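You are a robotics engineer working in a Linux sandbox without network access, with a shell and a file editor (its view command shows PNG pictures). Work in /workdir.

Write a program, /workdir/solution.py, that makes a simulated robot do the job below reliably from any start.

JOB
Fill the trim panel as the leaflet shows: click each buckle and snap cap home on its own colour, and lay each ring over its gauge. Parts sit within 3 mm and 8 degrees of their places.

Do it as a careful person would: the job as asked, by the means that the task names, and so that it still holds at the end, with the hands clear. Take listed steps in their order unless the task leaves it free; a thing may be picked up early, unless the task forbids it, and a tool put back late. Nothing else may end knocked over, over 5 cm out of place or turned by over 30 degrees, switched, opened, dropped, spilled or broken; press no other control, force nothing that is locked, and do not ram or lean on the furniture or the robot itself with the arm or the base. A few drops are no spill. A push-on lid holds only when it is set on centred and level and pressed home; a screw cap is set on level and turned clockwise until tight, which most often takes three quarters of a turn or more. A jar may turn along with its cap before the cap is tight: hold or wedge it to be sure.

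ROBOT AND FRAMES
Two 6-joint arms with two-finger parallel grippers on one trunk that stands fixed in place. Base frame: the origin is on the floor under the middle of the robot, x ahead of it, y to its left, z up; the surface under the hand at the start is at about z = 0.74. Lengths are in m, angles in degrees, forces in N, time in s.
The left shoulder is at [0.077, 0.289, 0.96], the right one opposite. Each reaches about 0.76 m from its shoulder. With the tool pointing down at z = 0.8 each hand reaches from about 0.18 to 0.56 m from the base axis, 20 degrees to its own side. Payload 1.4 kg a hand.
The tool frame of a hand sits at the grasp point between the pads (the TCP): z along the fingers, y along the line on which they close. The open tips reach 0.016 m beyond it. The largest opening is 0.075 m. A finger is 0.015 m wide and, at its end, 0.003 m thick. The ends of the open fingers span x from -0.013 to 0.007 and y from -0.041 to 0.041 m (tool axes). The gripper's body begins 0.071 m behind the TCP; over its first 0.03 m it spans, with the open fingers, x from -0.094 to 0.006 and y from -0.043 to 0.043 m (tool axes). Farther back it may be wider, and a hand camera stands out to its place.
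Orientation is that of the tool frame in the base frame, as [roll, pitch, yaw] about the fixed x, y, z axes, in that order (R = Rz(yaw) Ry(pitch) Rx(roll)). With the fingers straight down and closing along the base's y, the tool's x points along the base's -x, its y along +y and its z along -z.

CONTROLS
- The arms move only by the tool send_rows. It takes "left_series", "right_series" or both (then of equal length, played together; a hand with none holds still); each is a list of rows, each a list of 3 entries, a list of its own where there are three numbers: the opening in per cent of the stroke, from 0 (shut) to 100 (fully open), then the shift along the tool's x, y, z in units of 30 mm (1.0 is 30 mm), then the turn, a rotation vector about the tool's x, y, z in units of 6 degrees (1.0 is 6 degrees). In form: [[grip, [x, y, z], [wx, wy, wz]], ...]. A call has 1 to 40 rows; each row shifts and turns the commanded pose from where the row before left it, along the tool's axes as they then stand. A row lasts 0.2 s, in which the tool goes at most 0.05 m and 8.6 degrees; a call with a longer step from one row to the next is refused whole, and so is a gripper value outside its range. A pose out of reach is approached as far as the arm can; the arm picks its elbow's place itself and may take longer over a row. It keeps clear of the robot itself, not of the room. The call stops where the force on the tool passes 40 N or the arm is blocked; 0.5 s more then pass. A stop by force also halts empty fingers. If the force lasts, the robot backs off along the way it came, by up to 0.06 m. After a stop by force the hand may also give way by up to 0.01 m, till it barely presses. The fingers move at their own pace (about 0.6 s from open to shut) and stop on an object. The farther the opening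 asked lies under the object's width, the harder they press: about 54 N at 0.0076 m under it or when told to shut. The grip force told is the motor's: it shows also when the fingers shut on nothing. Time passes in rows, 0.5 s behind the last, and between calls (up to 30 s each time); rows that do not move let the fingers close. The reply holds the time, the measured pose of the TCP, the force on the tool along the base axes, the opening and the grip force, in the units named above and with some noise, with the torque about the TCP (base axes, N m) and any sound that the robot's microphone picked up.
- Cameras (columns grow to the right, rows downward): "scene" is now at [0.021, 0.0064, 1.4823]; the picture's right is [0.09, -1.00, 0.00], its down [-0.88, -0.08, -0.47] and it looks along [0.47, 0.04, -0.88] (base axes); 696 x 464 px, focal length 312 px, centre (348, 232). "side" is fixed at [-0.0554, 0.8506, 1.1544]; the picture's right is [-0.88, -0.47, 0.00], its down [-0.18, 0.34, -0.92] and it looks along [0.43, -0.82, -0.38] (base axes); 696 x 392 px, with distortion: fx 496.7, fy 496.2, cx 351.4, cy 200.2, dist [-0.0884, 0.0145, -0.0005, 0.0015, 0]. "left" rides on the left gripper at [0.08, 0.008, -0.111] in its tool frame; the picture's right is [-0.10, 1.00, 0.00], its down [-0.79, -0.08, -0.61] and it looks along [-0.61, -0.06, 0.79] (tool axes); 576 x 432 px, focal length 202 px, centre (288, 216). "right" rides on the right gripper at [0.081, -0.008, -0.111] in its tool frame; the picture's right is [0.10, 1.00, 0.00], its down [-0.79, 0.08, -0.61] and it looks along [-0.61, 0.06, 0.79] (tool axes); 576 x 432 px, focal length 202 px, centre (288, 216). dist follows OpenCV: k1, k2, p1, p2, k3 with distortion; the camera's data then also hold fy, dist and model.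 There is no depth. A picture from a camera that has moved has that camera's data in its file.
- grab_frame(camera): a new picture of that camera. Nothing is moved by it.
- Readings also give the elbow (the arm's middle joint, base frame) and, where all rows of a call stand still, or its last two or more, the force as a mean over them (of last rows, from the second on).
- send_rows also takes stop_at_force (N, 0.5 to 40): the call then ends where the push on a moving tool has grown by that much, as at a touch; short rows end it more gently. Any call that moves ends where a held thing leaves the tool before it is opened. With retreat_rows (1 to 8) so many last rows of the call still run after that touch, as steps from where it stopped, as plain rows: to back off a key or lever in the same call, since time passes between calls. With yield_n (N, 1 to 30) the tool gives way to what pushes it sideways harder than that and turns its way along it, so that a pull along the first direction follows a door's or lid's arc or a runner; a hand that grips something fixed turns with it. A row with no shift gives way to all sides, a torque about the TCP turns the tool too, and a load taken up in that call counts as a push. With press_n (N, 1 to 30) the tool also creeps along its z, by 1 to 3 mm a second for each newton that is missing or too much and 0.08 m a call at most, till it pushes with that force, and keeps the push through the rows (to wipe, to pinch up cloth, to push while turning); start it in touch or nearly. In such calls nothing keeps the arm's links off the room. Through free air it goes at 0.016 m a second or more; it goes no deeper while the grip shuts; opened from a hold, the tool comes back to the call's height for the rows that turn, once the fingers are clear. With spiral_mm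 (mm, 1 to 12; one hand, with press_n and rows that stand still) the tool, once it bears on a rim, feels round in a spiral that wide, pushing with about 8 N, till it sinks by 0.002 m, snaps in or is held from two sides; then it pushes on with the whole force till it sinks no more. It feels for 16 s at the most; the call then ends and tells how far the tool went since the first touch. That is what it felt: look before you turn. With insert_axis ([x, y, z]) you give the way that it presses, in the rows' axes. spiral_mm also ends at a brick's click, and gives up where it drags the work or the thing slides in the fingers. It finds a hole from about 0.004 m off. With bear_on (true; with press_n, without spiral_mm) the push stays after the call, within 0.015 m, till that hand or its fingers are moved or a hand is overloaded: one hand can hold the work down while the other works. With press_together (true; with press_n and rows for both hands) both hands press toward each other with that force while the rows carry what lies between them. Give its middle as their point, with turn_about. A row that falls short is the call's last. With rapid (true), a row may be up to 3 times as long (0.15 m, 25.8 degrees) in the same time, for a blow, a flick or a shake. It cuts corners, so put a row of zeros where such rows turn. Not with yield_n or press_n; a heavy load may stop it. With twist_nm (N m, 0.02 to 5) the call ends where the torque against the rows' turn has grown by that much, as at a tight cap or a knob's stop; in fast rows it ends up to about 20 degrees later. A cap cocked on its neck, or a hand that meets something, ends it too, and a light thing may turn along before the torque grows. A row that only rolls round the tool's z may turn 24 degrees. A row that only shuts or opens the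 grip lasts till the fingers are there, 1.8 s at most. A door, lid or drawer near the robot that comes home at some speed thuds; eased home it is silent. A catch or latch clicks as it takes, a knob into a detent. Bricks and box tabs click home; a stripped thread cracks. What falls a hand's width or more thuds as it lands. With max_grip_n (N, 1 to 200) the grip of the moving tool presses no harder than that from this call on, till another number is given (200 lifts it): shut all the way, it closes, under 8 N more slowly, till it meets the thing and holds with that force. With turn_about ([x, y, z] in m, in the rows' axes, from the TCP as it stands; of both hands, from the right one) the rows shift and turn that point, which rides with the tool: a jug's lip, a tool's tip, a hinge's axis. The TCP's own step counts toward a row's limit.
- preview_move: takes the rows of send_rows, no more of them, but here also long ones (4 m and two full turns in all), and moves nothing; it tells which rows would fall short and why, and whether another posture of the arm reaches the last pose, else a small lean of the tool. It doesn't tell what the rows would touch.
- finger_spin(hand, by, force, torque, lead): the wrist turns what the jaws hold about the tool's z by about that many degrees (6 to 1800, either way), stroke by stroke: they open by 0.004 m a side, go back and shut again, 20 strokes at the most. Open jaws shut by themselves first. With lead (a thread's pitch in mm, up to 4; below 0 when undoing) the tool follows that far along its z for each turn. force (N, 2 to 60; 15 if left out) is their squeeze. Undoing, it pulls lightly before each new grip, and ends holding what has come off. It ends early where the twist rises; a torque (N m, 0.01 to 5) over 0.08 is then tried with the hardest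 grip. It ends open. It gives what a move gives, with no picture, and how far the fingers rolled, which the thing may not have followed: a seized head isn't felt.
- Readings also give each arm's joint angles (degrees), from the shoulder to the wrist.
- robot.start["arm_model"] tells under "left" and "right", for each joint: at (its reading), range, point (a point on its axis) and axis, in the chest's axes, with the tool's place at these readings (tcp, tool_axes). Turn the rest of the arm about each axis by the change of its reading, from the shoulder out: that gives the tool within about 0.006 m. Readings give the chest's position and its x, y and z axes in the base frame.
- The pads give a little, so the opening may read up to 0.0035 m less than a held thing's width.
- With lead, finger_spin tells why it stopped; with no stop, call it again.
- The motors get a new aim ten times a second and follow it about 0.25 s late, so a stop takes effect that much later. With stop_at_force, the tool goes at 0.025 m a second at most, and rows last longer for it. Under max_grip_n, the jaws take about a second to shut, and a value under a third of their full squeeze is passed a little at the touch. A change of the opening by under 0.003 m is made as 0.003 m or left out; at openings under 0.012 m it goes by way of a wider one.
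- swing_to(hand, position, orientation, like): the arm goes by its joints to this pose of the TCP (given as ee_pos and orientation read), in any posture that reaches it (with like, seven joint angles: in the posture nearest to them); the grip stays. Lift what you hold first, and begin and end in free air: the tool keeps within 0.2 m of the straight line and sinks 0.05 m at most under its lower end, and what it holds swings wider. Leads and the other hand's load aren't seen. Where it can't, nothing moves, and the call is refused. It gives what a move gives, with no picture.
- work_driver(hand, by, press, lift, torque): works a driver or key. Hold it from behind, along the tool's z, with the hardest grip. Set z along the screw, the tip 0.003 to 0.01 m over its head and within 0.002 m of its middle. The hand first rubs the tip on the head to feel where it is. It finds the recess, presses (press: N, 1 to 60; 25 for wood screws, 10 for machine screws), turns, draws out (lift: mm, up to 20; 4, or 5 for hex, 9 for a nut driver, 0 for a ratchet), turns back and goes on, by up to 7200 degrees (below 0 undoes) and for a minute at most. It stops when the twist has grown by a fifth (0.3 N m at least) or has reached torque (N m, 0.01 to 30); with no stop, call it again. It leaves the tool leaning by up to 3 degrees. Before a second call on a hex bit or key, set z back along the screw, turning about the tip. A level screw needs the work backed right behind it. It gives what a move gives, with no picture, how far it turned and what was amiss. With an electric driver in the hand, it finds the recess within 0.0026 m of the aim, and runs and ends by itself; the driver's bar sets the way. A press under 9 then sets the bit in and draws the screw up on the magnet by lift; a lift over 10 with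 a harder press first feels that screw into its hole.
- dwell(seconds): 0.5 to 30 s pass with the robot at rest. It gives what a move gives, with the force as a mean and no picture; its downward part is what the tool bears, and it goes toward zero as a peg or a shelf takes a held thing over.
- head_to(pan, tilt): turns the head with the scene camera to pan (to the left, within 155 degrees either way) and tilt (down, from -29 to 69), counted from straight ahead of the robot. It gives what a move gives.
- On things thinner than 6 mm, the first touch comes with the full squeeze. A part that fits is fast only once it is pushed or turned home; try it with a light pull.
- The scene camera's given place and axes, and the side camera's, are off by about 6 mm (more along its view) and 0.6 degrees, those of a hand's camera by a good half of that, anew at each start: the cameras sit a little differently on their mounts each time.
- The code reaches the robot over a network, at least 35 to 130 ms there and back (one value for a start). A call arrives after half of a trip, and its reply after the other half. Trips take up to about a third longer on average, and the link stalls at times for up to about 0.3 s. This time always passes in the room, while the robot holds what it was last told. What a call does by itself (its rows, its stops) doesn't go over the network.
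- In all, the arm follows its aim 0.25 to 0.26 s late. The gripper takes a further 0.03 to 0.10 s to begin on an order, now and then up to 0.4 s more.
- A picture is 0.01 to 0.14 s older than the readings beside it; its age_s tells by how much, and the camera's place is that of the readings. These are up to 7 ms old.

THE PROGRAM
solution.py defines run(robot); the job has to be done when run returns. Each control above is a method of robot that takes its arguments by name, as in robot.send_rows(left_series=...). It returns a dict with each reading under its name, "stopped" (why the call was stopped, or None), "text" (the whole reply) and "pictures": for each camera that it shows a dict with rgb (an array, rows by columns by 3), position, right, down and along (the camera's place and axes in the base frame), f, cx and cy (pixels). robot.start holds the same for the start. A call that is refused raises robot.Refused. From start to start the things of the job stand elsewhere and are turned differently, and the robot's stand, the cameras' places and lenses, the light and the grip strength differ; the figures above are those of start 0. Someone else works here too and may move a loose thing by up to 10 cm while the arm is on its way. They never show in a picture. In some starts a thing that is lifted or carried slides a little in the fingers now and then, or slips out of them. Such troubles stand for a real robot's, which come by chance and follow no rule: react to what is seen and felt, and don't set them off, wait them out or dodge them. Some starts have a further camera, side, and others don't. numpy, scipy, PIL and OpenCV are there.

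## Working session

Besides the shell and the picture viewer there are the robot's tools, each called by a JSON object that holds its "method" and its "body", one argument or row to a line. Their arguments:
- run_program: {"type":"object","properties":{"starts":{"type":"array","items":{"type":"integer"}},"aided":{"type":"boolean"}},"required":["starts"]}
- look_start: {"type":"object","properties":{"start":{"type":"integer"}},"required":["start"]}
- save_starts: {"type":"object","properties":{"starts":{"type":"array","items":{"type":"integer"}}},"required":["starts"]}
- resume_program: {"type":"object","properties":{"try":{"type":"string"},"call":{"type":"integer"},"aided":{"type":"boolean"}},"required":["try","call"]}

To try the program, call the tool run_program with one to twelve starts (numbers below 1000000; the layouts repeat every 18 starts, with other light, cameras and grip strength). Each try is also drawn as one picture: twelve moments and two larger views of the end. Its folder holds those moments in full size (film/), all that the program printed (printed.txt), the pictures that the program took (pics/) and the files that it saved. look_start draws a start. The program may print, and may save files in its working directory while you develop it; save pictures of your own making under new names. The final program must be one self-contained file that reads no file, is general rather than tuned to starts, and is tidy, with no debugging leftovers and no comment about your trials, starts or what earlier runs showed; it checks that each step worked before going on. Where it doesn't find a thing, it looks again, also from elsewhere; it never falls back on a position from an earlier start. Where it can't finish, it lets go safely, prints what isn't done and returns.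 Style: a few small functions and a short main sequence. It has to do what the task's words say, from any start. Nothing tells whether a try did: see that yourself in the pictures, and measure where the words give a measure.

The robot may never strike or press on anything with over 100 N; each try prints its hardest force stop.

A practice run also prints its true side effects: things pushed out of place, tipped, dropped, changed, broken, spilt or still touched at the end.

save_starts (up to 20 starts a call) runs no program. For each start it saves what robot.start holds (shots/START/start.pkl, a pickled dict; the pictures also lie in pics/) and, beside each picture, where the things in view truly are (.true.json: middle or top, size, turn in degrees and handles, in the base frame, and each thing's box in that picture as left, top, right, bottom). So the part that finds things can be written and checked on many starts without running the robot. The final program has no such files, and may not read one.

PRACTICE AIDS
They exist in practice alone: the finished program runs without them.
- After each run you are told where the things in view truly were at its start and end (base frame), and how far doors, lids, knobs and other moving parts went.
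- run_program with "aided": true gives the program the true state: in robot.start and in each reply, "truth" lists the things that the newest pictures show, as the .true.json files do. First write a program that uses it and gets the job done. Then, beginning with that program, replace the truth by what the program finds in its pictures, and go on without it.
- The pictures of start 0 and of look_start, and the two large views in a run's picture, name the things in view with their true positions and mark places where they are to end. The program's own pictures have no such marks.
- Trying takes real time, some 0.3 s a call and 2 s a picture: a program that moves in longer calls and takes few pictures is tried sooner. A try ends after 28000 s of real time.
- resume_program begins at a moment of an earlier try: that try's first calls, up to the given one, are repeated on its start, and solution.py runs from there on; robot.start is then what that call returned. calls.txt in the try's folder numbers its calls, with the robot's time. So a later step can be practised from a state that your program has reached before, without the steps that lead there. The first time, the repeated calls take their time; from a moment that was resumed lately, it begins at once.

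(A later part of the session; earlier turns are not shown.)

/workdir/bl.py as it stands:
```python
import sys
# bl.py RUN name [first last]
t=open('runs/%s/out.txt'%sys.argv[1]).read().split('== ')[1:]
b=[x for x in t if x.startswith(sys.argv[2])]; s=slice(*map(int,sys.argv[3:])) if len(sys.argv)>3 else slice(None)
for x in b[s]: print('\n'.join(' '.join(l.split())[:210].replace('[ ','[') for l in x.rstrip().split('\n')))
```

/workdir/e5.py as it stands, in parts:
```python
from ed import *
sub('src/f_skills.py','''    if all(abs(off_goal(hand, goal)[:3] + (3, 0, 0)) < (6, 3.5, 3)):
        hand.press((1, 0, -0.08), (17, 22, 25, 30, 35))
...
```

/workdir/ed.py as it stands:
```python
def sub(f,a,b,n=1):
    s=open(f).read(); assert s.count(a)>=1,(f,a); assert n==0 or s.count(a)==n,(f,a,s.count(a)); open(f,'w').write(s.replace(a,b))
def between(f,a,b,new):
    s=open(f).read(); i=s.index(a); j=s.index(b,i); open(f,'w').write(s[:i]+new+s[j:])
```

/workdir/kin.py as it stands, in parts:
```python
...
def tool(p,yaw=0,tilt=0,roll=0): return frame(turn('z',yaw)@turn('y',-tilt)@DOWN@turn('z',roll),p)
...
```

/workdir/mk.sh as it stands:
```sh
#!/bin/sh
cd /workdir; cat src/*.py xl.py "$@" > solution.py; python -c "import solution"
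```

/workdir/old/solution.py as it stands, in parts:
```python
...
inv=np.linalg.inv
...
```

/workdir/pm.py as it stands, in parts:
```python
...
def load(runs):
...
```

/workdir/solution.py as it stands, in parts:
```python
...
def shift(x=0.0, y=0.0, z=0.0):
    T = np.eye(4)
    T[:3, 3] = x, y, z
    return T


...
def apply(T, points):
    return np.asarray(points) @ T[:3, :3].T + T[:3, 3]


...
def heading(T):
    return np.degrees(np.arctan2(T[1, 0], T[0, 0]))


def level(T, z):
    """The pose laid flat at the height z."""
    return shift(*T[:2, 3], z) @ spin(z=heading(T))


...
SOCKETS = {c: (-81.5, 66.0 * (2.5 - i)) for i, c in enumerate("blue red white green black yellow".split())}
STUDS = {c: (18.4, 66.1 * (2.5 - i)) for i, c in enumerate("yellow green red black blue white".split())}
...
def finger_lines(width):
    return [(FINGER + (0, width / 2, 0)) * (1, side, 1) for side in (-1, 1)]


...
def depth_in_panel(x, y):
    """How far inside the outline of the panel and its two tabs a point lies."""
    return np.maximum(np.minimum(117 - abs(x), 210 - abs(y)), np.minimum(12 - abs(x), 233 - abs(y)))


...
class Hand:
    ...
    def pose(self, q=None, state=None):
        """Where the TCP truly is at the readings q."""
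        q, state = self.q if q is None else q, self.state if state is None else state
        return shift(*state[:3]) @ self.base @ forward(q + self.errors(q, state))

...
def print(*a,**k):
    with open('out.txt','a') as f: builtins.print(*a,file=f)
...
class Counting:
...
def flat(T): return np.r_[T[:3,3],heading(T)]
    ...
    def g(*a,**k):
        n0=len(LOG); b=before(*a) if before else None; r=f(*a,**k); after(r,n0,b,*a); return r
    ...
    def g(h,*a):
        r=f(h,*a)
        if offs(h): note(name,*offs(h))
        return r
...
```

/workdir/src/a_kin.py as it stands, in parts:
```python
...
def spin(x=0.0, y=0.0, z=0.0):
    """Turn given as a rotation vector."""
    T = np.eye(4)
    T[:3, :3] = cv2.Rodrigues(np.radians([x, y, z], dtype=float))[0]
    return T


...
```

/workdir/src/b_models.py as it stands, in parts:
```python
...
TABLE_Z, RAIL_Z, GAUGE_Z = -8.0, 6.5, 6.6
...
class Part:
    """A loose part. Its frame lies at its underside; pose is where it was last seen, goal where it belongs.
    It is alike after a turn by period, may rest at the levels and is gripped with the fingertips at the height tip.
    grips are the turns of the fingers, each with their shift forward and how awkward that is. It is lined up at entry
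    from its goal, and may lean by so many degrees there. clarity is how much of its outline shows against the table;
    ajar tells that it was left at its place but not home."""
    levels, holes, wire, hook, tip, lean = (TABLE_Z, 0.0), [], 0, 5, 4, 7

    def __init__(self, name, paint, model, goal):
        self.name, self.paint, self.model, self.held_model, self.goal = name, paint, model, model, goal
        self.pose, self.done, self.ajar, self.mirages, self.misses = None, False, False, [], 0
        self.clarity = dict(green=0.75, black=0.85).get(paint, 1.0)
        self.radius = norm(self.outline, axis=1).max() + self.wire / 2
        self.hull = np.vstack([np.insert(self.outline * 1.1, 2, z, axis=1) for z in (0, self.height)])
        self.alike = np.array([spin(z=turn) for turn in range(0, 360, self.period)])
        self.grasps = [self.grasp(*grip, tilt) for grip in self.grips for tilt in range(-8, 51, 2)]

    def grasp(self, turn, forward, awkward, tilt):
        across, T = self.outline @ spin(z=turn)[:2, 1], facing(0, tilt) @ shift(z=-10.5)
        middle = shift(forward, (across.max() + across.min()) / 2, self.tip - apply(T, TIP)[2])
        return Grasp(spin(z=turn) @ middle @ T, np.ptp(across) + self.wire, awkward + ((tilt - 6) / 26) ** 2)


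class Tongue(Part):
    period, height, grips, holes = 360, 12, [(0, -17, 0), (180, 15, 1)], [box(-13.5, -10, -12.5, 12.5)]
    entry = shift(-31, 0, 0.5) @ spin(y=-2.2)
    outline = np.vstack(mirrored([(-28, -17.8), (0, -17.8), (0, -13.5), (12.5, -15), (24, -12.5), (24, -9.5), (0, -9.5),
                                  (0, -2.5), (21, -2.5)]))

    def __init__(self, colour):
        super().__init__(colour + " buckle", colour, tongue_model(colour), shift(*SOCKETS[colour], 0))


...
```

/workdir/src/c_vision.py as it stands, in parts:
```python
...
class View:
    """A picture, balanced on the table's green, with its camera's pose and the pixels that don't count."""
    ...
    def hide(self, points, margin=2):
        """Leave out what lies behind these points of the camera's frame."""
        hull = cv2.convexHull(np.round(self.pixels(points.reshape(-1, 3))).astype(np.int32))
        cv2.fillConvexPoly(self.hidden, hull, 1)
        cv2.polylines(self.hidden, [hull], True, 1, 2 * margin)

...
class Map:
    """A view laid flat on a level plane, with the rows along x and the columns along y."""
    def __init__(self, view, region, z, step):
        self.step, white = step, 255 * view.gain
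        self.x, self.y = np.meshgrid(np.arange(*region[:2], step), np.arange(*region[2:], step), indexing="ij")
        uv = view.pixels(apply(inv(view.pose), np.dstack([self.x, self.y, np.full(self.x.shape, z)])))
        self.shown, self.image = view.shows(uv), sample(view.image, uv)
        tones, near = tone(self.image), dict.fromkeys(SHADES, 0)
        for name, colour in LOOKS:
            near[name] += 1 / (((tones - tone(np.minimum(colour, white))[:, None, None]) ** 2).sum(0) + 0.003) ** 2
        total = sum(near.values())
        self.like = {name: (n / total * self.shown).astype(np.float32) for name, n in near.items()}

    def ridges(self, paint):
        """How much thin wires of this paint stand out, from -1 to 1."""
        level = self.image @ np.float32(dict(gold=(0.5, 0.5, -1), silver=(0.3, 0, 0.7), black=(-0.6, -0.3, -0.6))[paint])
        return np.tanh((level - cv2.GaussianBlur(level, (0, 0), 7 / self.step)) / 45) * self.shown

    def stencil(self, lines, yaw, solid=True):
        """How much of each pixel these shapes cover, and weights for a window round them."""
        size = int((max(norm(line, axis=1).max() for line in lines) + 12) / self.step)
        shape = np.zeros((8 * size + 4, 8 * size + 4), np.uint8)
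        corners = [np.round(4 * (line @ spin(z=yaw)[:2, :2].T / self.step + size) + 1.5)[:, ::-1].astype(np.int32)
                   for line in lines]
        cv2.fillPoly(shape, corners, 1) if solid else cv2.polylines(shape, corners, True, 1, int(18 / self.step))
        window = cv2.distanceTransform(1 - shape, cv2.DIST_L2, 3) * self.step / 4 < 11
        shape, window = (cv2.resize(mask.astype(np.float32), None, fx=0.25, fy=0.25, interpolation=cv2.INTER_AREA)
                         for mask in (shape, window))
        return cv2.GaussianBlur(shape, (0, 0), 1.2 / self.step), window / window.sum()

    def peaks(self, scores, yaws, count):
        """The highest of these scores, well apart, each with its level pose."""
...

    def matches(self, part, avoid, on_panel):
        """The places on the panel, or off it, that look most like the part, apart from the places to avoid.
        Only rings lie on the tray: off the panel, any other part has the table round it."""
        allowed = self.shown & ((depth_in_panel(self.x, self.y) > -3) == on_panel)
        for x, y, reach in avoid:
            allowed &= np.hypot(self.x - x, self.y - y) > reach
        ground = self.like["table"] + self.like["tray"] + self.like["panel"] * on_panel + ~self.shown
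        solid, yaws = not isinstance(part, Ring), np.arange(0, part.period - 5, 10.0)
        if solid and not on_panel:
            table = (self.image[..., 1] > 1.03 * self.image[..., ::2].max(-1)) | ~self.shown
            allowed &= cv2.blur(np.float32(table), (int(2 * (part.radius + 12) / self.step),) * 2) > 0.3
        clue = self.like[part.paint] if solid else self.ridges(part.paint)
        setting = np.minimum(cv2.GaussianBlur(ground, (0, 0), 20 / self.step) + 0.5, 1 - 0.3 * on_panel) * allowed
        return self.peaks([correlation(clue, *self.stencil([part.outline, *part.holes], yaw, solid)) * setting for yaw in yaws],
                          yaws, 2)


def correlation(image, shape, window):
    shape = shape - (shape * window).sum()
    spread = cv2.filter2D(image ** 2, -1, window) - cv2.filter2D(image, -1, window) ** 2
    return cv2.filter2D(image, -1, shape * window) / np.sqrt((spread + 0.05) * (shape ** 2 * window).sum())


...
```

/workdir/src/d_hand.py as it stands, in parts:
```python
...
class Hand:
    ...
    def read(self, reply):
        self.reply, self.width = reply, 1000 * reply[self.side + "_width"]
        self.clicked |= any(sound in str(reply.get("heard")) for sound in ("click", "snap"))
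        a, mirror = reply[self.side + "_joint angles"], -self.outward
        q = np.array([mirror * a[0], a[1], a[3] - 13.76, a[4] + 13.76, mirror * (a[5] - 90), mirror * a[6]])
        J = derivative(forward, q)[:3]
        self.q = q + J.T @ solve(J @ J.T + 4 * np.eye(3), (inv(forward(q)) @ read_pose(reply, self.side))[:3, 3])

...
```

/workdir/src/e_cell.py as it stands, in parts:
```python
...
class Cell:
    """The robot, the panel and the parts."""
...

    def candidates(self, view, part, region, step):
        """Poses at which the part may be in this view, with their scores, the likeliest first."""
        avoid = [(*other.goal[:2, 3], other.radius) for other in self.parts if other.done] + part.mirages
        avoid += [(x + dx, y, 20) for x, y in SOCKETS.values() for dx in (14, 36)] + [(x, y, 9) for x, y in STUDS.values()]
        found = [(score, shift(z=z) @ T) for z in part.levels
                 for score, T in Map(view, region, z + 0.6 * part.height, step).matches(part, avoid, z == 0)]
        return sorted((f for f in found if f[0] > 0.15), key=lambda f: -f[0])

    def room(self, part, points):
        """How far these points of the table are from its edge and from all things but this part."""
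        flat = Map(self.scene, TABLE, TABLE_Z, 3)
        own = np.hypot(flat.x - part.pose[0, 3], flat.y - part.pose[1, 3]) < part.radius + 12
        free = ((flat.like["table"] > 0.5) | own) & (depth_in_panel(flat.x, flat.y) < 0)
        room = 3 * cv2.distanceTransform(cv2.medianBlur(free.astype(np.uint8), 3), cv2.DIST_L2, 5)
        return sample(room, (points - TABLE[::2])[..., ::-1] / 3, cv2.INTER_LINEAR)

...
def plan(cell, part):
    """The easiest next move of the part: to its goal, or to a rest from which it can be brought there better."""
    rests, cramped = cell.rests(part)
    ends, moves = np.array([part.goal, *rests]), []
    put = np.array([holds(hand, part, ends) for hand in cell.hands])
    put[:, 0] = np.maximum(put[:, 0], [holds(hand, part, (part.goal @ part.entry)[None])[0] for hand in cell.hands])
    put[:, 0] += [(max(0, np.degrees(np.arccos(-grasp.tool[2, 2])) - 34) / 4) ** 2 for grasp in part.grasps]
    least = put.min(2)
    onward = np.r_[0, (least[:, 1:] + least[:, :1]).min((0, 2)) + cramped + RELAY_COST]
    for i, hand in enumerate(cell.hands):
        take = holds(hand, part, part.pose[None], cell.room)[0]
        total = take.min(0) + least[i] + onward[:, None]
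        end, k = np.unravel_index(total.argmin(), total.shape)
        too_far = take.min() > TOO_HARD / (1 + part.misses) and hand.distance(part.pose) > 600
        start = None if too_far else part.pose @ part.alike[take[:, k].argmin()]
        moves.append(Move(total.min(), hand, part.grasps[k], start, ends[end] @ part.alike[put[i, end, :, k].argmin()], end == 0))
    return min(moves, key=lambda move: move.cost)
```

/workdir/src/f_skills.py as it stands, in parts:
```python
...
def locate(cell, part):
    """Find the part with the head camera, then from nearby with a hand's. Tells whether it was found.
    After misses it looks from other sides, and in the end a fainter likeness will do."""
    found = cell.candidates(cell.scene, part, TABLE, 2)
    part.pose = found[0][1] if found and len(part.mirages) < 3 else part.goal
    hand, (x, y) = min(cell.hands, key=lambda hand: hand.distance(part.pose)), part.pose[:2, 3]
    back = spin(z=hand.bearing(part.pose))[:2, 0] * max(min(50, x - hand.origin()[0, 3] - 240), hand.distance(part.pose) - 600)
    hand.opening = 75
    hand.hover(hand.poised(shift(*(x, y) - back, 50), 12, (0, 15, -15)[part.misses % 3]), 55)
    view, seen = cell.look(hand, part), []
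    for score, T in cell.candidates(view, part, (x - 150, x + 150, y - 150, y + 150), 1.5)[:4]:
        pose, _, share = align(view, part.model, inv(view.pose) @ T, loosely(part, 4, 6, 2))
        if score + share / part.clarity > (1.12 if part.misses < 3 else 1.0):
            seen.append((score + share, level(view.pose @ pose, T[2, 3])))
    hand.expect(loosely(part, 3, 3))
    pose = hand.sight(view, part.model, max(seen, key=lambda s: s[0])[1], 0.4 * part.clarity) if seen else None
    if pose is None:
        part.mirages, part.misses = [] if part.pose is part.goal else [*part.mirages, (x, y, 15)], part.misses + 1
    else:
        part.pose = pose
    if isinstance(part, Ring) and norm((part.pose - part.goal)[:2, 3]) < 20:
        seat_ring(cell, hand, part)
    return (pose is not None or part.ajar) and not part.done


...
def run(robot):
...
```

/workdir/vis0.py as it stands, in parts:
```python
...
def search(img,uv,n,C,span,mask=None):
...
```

```bash
cd /workdir; cat > e6.py <<'EOF'
from ed import *
sub('src/c_vision.py','''        self.like = {name: (n / total * self.shown).astype(np.float32) for name, n in near.items()}
''','''        self.like = {name: (n / total * self.shown).astype(np.float32) for name, n in near.items()}
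        self.green = np.log((abs(self.image[..., 1]) + 20) / (abs(self.image[..., ::2]).max(-1) + 20))
        self.like["green"] = np.maximum(self.like["green"], self.greener())

    def blurred(self, image, mm):
        return cv2.GaussianBlur(np.float32(image), (0, 0), mm / self.step)

    def greener(self):
        """How much greener than the table round it a place is, from 0 to 1. In glare a green part differs only so."""
        table = self.like["table"] + 1e-4
        return np.clip(10 * (self.green - self.blurred(self.green * table, 30) / self.blurred(table, 30)) - 0.4, 0, 1) * self.shown
''')
sub('src/c_vision.py','''np.tanh((level - cv2.GaussianBlur(level, (0, 0), 7 / self.step)) / 45)''','''np.tanh((level - self.blurred(level, 7)) / 45)''')
sub('src/c_vision.py','''return cv2.GaussianBlur(shape, (0, 0), 1.2 / self.step), window''','''return self.blurred(shape, 1.2), window''')
between('src/c_vision.py','    def matches(','''def correlation(''','''    def matches(self, part, allowed, on_panel):
        """Of the allowed places on the panel, or off it, those that look most like the part.
        Only rings lie on the tray: off the panel, any other part has the table round it."""
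        allowed = allowed & self.shown & ((depth_in_panel(self.x, self.y) > -3) == on_panel)
        solid, yaws = not isinstance(part, Ring), np.arange(0, part.period - 5, 10.0)
        if solid and not on_panel:
            allowed &= self.blurred((self.green > 0.025) | ~self.shown, 0.6 * part.radius + 7) > 0.3
        ground = self.like["table"] + self.like["tray"] + self.like["panel"] * on_panel + ~self.shown
        clue = self.like[part.paint] if solid else self.ridges(part.paint)
        setting = np.minimum(self.blurred(ground, 20) + 0.5, 1 - 0.3 * on_panel) * allowed
        return self.peaks([correlation(clue, *self.stencil([part.outline, *part.holes], yaw, solid)) * setting for yaw in yaws],
                          yaws, 2)


''')
between('src/e_cell.py','    def candidates(','    def room(','''    def may_lie(self, part, x, y):
        """Whether the part may be at these places: off the sockets, the studs, the fitted parts and its mirages."""
        spots = [(*other.goal[:2, 3], other.radius) for other in self.parts if other.done] + part.mirages
        spots += [(a + ahead, b, 22) for a, b in SOCKETS.values() for ahead in (16, 36)] + [(a, b, 9) for a, b in STUDS.values()]
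        return np.all([np.hypot(x - a, y - b) > radius for a, b, radius in spots], axis=0)

    def candidates(self, view, part, region, step):
        """Poses at which the part may be in this view, with their scores, the likeliest first."""
        flats = {z: Map(view, region, z + 0.6 * part.height, step) for z in part.levels}
        found = [(score, shift(z=z) @ T) for z, flat in flats.items()
                 for score, T in flat.matches(part, self.may_lie(part, flat.x, flat.y), z == 0)]
        return sorted((f for f in found if f[0] > 0.15), key=lambda f: -f[0])

''')
sub('src/f_skills.py','''        if score + share / part.clarity > (1.12 if part.misses < 3 else 1.0):
            seen.append((score + share, level(view.pose @ pose, T[2, 3])))
''','''        pose = level(view.pose @ pose, T[2, 3])
        if score + share / part.clarity > (1.12 if part.misses < 3 else 1.0) and cell.may_lie(part, *pose[:2, 3]):
            seen.append((score + share, pose))
''')
EOF
python e6.py; ./mk.sh; cat > g6.py <<'EOF'
from solution import *
import sys,collections
D=pickle.load(open('g4.pkl','rb')); cell=Cell.__new__(Cell); cell.parts=[*map(Tongue, SOCKETS), *map(Cap, STUDS)]; parts={p.name:p for p in cell.parts}
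R=collections.defaultdict(list); run=None
for d in D:
    if d['i'] is None or d['name'] not in parts: continue
    if run!=d['run']: run=d['run']; L=pickle.load(open(run+'/log.pkl','rb'))[1]
    p=parts[d['name']]; l=L[d['i']]; x,y,z,yaw=d['pose']; v=View(l['pic'],l['pose']); v.hidden[280:,130:460]=1
    for line in finger_lines(l['width']): v.hide(apply(inv(l['mount']),line),3)
    f=Map(v,(x-90,x+90,y-90,y+90),z+.6*p.height,1.5); g=f.blurred((f.green>0.025)|~f.shown,0.6*p.radius+7); R['guard'].append((g[60,60],d['name'],run[5:]))
    if 'green' in d['name']:
        c=_cand_(cell,v,p,(x-150,x+150,y-150,y+150),1.5) if 0 else Cell.candidates(cell,v,p,(x-150,x+150,y-150,y+150),1.5)
        t=[(s,T) for s,T in c if norm(T[:2,3]-(x,y))<10]; o=[s for s,T in c if norm(T[:2,3]-(x,y))>45]
        R[d['name']].append((t[0][0] if t else 0,o[0] if o else 0,abs((heading(t[0][1])-yaw+180)%360-180) if t and p.period>15 else 0,d['hand'],run[5:]))
for k,v in R.items():
    v.sort(); print(k,len(v),'median %.2f'%v[len(v)//2][0],[tuple(round(float(a),2) if not isinstance(a,str) else a for a in r) for r in v[:5]])
    if k!='guard': print('   false max',np.sort([r[1] for r in v])[-3:]*100,'yaw',np.sort([r[2] for r in v])[-3:])
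EOF
time python g6.py; python bl.py 054_start170 "yellow buckle" 1 3 | grep -v STOPPED | cut -c1-140
```

```text
guard 645 median 0.68 [(0.41, 'yellow cap', '054_start156'), (0.48, 'red cap', '054_start157'), (0.49, 'red cap', '048_start103'), (0.49, 'blue cap', '048_start109'), (0.49, 'red buckle', '039_start95')]
green buckle 53 median 0.75 [(0.58, 0.0, 3.1, '49/48', '054_start171'), (0.59, 0.0, 0.7, '56/40', '054_start161'), (0.62, 0.0, 5.2, '46/38', '048_start117'), (0.63, 0.0, 3.6, '57/41', '048_start105'), (0.64, 0.0, 1.1, '56/40', '054_start159')]
   false max [27.2 32.7 34.1] yaw [6.7 7.1 8.2]
green cap 54 median 0.79 [(0.68, 0.35, 0.0, '53', '039_start92'), (0.73, 0.0, 0.0, '51', '048_start117'), (0.74, 0.0, 0.0, '58', '054_start171'), (0.74, 0.0, 0.0, '57', '051_start120'), (0.74, 0.28, 0.0, '72', '039_start98')]
   false max [41.1 45.3 53.6] yaw [0 0 0]
yellow buckle call 482
locate True [-171.6 219.6 -8. 44.6] 75:90/90,38,90 72/63/31 68/52
plan right cost 3 tilt 34 final
pick True w 34.7/35.6 [0.6 0. 3.2 0. -0.1 0. ] 76:85/96 77:85/85 78:81/86 79:83/84
lined True w 34.7 slip [1.6 0.1 0.4 0. -2.3 -0.4] q2 109 aim [0. 0.1 0. -0.5 -2.2 -0.5] 80:92/73 81:80/68 82:80/75 83:73/75 T[482, -214, 760
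lower [-31.2 -0.5 0.4 -0.5 -4.3 -0.5] tip 0.2
lower [-31.4 0.2 0.2 -0.4 -4.3 -0.4] tip 0.0
slide [-1.9 2.3 -0.6 -0.1 -2. -0.2] tip 0.0
press False 5 [0.6 -0.8 -0.3 -0. -3.3 -0.6] tip -0.1
press False 5 [4.5 -0.9 3.6 0.6 -6.1 -0.8] tip 2.8
slide [-18.4 -0.2 3.5 0.4 -2.5 -0.6] tip 3.9
slide [-23. 2.3 3.2 0.6 -1.8 -0.1] tip 3.9
slide [-26.8 2.3 2.9 0.7 -1.2 -0.3] tip 3.8
lined True w 34.7 slip [-3. -0.5 -2.6 -0.4 -0.8 -0.1] q2 109 aim [0.1 0. 0. -0. -1.9 0.3] 84:93/77 85:81/75 86:80/77 87:81/69 88:75/70 89:82
lower [-29.6 0.4 1.1 -0. -4.4 0.3] tip 3.7
lower [-29. 0.5 1.1 -0. -4.4 0.3] tip 3.6
lower [-28.6 1.3 1.2 -0.1 -4.1 0.4] tip 3.8
slide [-21.4 4. 1. -0.1 2. 0.8] tip 5.2
slide [-21.4 3.5 1. -0.1 2.1 0.7] tip 5.3
slide [-30. 1.6 0.7 0.4 0.2 0.5] tip 4.5
lined True w 34.7 slip [-3.3 -0.1 -2.5 -0.3 -1.6 -0.4] q2 107 aim [-0.3 0.2 -0. -0.1 -1.4 -0.1] 90:88/83 91:81/72 92:82/68 93:81/67 T[481, -
lower [-29.3 0.9 1.2 -0. -3.9 -0.1] tip 4.0
lower [-28.8 0.8 1. -0. -3.8 -0.1] tip 3.8
lower [-27.9 0.8 1.1 -0.1 -3.7 -0.2] tip 3.9
slide [-21.9 4.8 1.1 0.1 2.2 0.7] tip 5.5
slide [-21.8 3.3 1.2 -0. 2.2 0.6] tip 5.6
slide [-31.8 1.9 0.5 0.3 0.5 0.5] tip 4.4
put [-157.3 -260.5 50.7 179.9]
yellow buckle call 658
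locate True [-159.6 -258.9 -8. -0.2] 94:90/98,60,97 72/59/30 81/61
plan right cost 0 tilt 8 final
pick True w 35.0/35.6 [0.3 0. 0.3 0. -0.3 0. ] 95:90/98 96:90/96
lined True w 35.0 slip [0.6 -0. 0. -0.1 -0.5 -0.3] q2 73 aim [0.3 0.1 0. 0. -0.3 -0. ] 97:95/89 98:93/95 T[485, -215, 762] y-90.0 t93
lower [-30.5 -0.1 0.8 0. -2.5 -0. ] tip 3.8
slide [-5.9 1.6 -0.3 0.3 -1.1 0.2] tip 3.2
press True 3 [0.6 0.1 0.3 0. -2.4 -0. ] tip 3.4
real	1m2.569s
user	0m56.186s
sys	0m3.940s
```

```bash
cd /workdir; cat > g7.py <<'EOF'
import glob,re,collections,sys
R=collections.defaultdict(list)
for run in sorted(sum([glob.glob('runs/%s_start*'%r) for r in sys.argv[1:]],[])):
    for b in open(run+'/out.txt').read().split('== ')[1:]:
        m=re.search(r'plan (\w+) cost (\d+) tilt (\d+) final',b)
        if not m or 'pick True' not in b or 'AJAR' in b: continue
        k=b.split()[1]; t=int(m.group(3)); n=b.count('lined'); pf=b.count('press False')
        R[k,t//8*8].append((n>1,pf>0,'put [' in b,'home False' in b))
for k in sorted(R): v=R[k]; print(k,len(v),'second line-up',sum(x[0] for x in v),'press failed',sum(x[1] for x in v),'put down',sum(x[2] for x in v),'not home',sum(x[3] for x in v))
EOF
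python g7.py 048 052 054; python bl.py 054_start160 "black buckle" | grep -v STOPPED | cut -c1-150
```

```text
('buckle', 0) 73 second line-up 3 press failed 2 put down 0 not home 0
('buckle', 8) 54 second line-up 1 press failed 0 put down 0 not home 0
('buckle', 16) 16 second line-up 0 press failed 0 put down 0 not home 0
('buckle', 24) 16 second line-up 0 press failed 0 put down 0 not home 0
('buckle', 32) 42 second line-up 9 press failed 10 put down 4 not home 0
('buckle', 40) 6 second line-up 0 press failed 0 put down 0 not home 0
('cap', 0) 15 second line-up 0 press failed 0 put down 0 not home 0
('cap', 8) 38 second line-up 1 press failed 0 put down 0 not home 0
('cap', 16) 31 second line-up 0 press failed 0 put down 0 not home 0
('cap', 24) 43 second line-up 0 press failed 1 put down 0 not home 0
('cap', 32) 73 second line-up 0 press failed 4 put down 0 not home 0
('cap', 40) 4 second line-up 0 press failed 0 put down 0 not home 0
('ring', 0) 2 second line-up 0 press failed 0 put down 0 not home 0
('ring', 8) 1 second line-up 0 press failed 0 put down 0 not home 0
('ring', 16) 20 second line-up 0 press failed 0 put down 0 not home 0
('ring', 24) 45 second line-up 0 press failed 0 put down 0 not home 2
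('ring', 32) 54 second line-up 0 press failed 0 put down 0 not home 0
('ring', 40) 42 second line-up 0 press failed 0 put down 0 not home 7
('ring', 48) 6 second line-up 0 press failed 0 put down 0 not home 0
black buckle call 185
locate False [-150. 400. -8. 30.] 34:90/50,29 77/64/36 49/42
black buckle call 193
locate True [-61.9 374. -8. 32.4] 35:71/89,55,89 74/65/35 81/63
plan left cost 1 tilt 12 final
pick True w 35.0/35.6 [1.9 0. 2.1 0. -0.6 0. ] 36:38/86 37:29/86 38:39/82 39:32/82
lined True w 35.0 slip [-0.7 -0.4 -0.1 -0.1 -0.5 -1.4] q2 64 aim [-0. -0.6 -0. 0.1 -0.9 -0. ] 40:91/90 41:81/72 42:80/68 43:82/66 T[434, -2, 762] y-89
lower [-31.2 -0.3 -0.1 0.1 -3. -0. ] tip 1.1
slide [-10.4 0.7 -0. 0.4 -0.5 0.3] tip 2.2
slide [-10. -0.2 0.9 0.1 -0.5 0.3] tip 3.1
slide [-13.6 -1.7 1.7 -1.3 -2.8 0.1] tip 3.0
slide [-15. -1.7 1.8 -1.2 -2.9 -0. ] tip 3.1
slide [-16.2 -2. 1.6 -1.2 -2.8 -0.1] tip 2.9
black buckle call 235
AJAR
plan left cost 1 tilt 12 final
pick True w 35.0/35.6 [1.3 0. 2.7 0. 0.1 0. ] 44:93/80 45:88/77 46:88/77
slide [-8.1 -0.8 1.1 -0. -0.8 0.8] tip 2.1
slide [-6.5 1.3 1.1 0.4 -1. 0.1] tip 2.0
press True 2 [2.3 1.1 1.5 0. -2.6 0.6] tip 1.8
```

```bash
cd /workdir; cat > e6.py <<'EOF'
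from ed import *
sub('src/b_models.py','''    from its goal, and may lean by so many degrees there. clarity is how much of its outline shows against the table;
    ajar tells that it was left at its place but not home."""
    levels, holes, wire, hook, tip, lean = (TABLE_Z, 0.0), [], 0, 5, 4, 7
''','''    from its goal; there it may lean by so many degrees, and the hand by steep. clarity is how much of its outline shows
    against the table; ajar tells that it was left at its place but not home; mirages are where it was sought in vain."""
    levels, holes, wire, hook, tip, lean, steep = (TABLE_Z, 0.0), [], 0, 5, 4, 7, 34
''')
sub('src/b_models.py','''    entry = shift(-31, 0, 0.5) @ spin(y=-2.2)
''','''    entry, steep = shift(-31, 0, 0.5) @ spin(y=-2.2), 21
''')
sub('src/e_cell.py','grasp.tool[2, 2])) - 34) / 4)','grasp.tool[2, 2])) - part.steep) / 4)')
sub('src/f_skills.py','''if found and len(part.mirages) < 3 else part.goal''','''if found and part.misses % 4 < 3 else part.goal''')
sub('src/f_skills.py','''    if pose is None:
        part.mirages, part.misses = [] if part.pose is part.goal else [*part.mirages, (x, y, 15)], part.misses + 1
    else:
        part.pose = pose
''','''    if pose is None:
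        part.mirages, part.misses = part.mirages[-4:] + [(x, y, 15)] * (part.pose is not part.goal), part.misses + 1
    else:
        part.pose = pose
''')
EOF
python e6.py; ./mk.sh; sed -n '/^def locate/,/^def reach/p' src/f_skills.py
```

```text
def locate(cell, part):
    """Find the part with the head camera, then from nearby with a hand's. Tells whether it was found.
    After misses it looks from other sides, and in the end a fainter likeness will do."""
    found = cell.candidates(cell.scene, part, TABLE, 2)
    part.pose = found[0][1] if found and part.misses % 4 < 3 else part.goal
    hand, (x, y) = min(cell.hands, key=lambda hand: hand.distance(part.pose)), part.pose[:2, 3]
    back = spin(z=hand.bearing(part.pose))[:2, 0] * max(min(50, x - hand.origin()[0, 3] - 240), hand.distance(part.pose) - 600)
    hand.opening = 75
    hand.hover(hand.poised(shift(*(x, y) - back, 50), 12, (0, 15, -15)[part.misses % 3]), 55)
    view, seen = cell.look(hand, part), []
    for score, T in cell.candidates(view, part, (x - 150, x + 150, y - 150, y + 150), 1.5)[:4]:
        pose, _, share = align(view, part.model, inv(view.pose) @ T, loosely(part, 4, 6, 2))
        pose = level(view.pose @ pose, T[2, 3])
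        if score + share / part.clarity > (1.12 if part.misses < 3 else 1.0) and cell.may_lie(part, *pose[:2, 3]):
            seen.append((score + share, pose))
    hand.expect(loosely(part, 3, 3))
    pose = hand.sight(view, part.model, max(seen, key=lambda s: s[0])[1], 0.4 * part.clarity) if seen else None
    if pose is None:
        part.mirages, part.misses = part.mirages[-4:] + [(x, y, 15)] * (part.pose is not part.goal), part.misses + 1
    else:
        part.pose = pose
    if isinstance(part, Ring) and norm((part.pose - part.goal)[:2, 3]) < 20:
        seat_ring(cell, hand, part)
    return (pose is not None or part.ajar) and not part.done


def reach(cell, hand, part, tool):
```

```bash
cd /workdir; mkdir -p old/src_v8; cp src/*.py old/src_v8/
```

```text
(no output)
```

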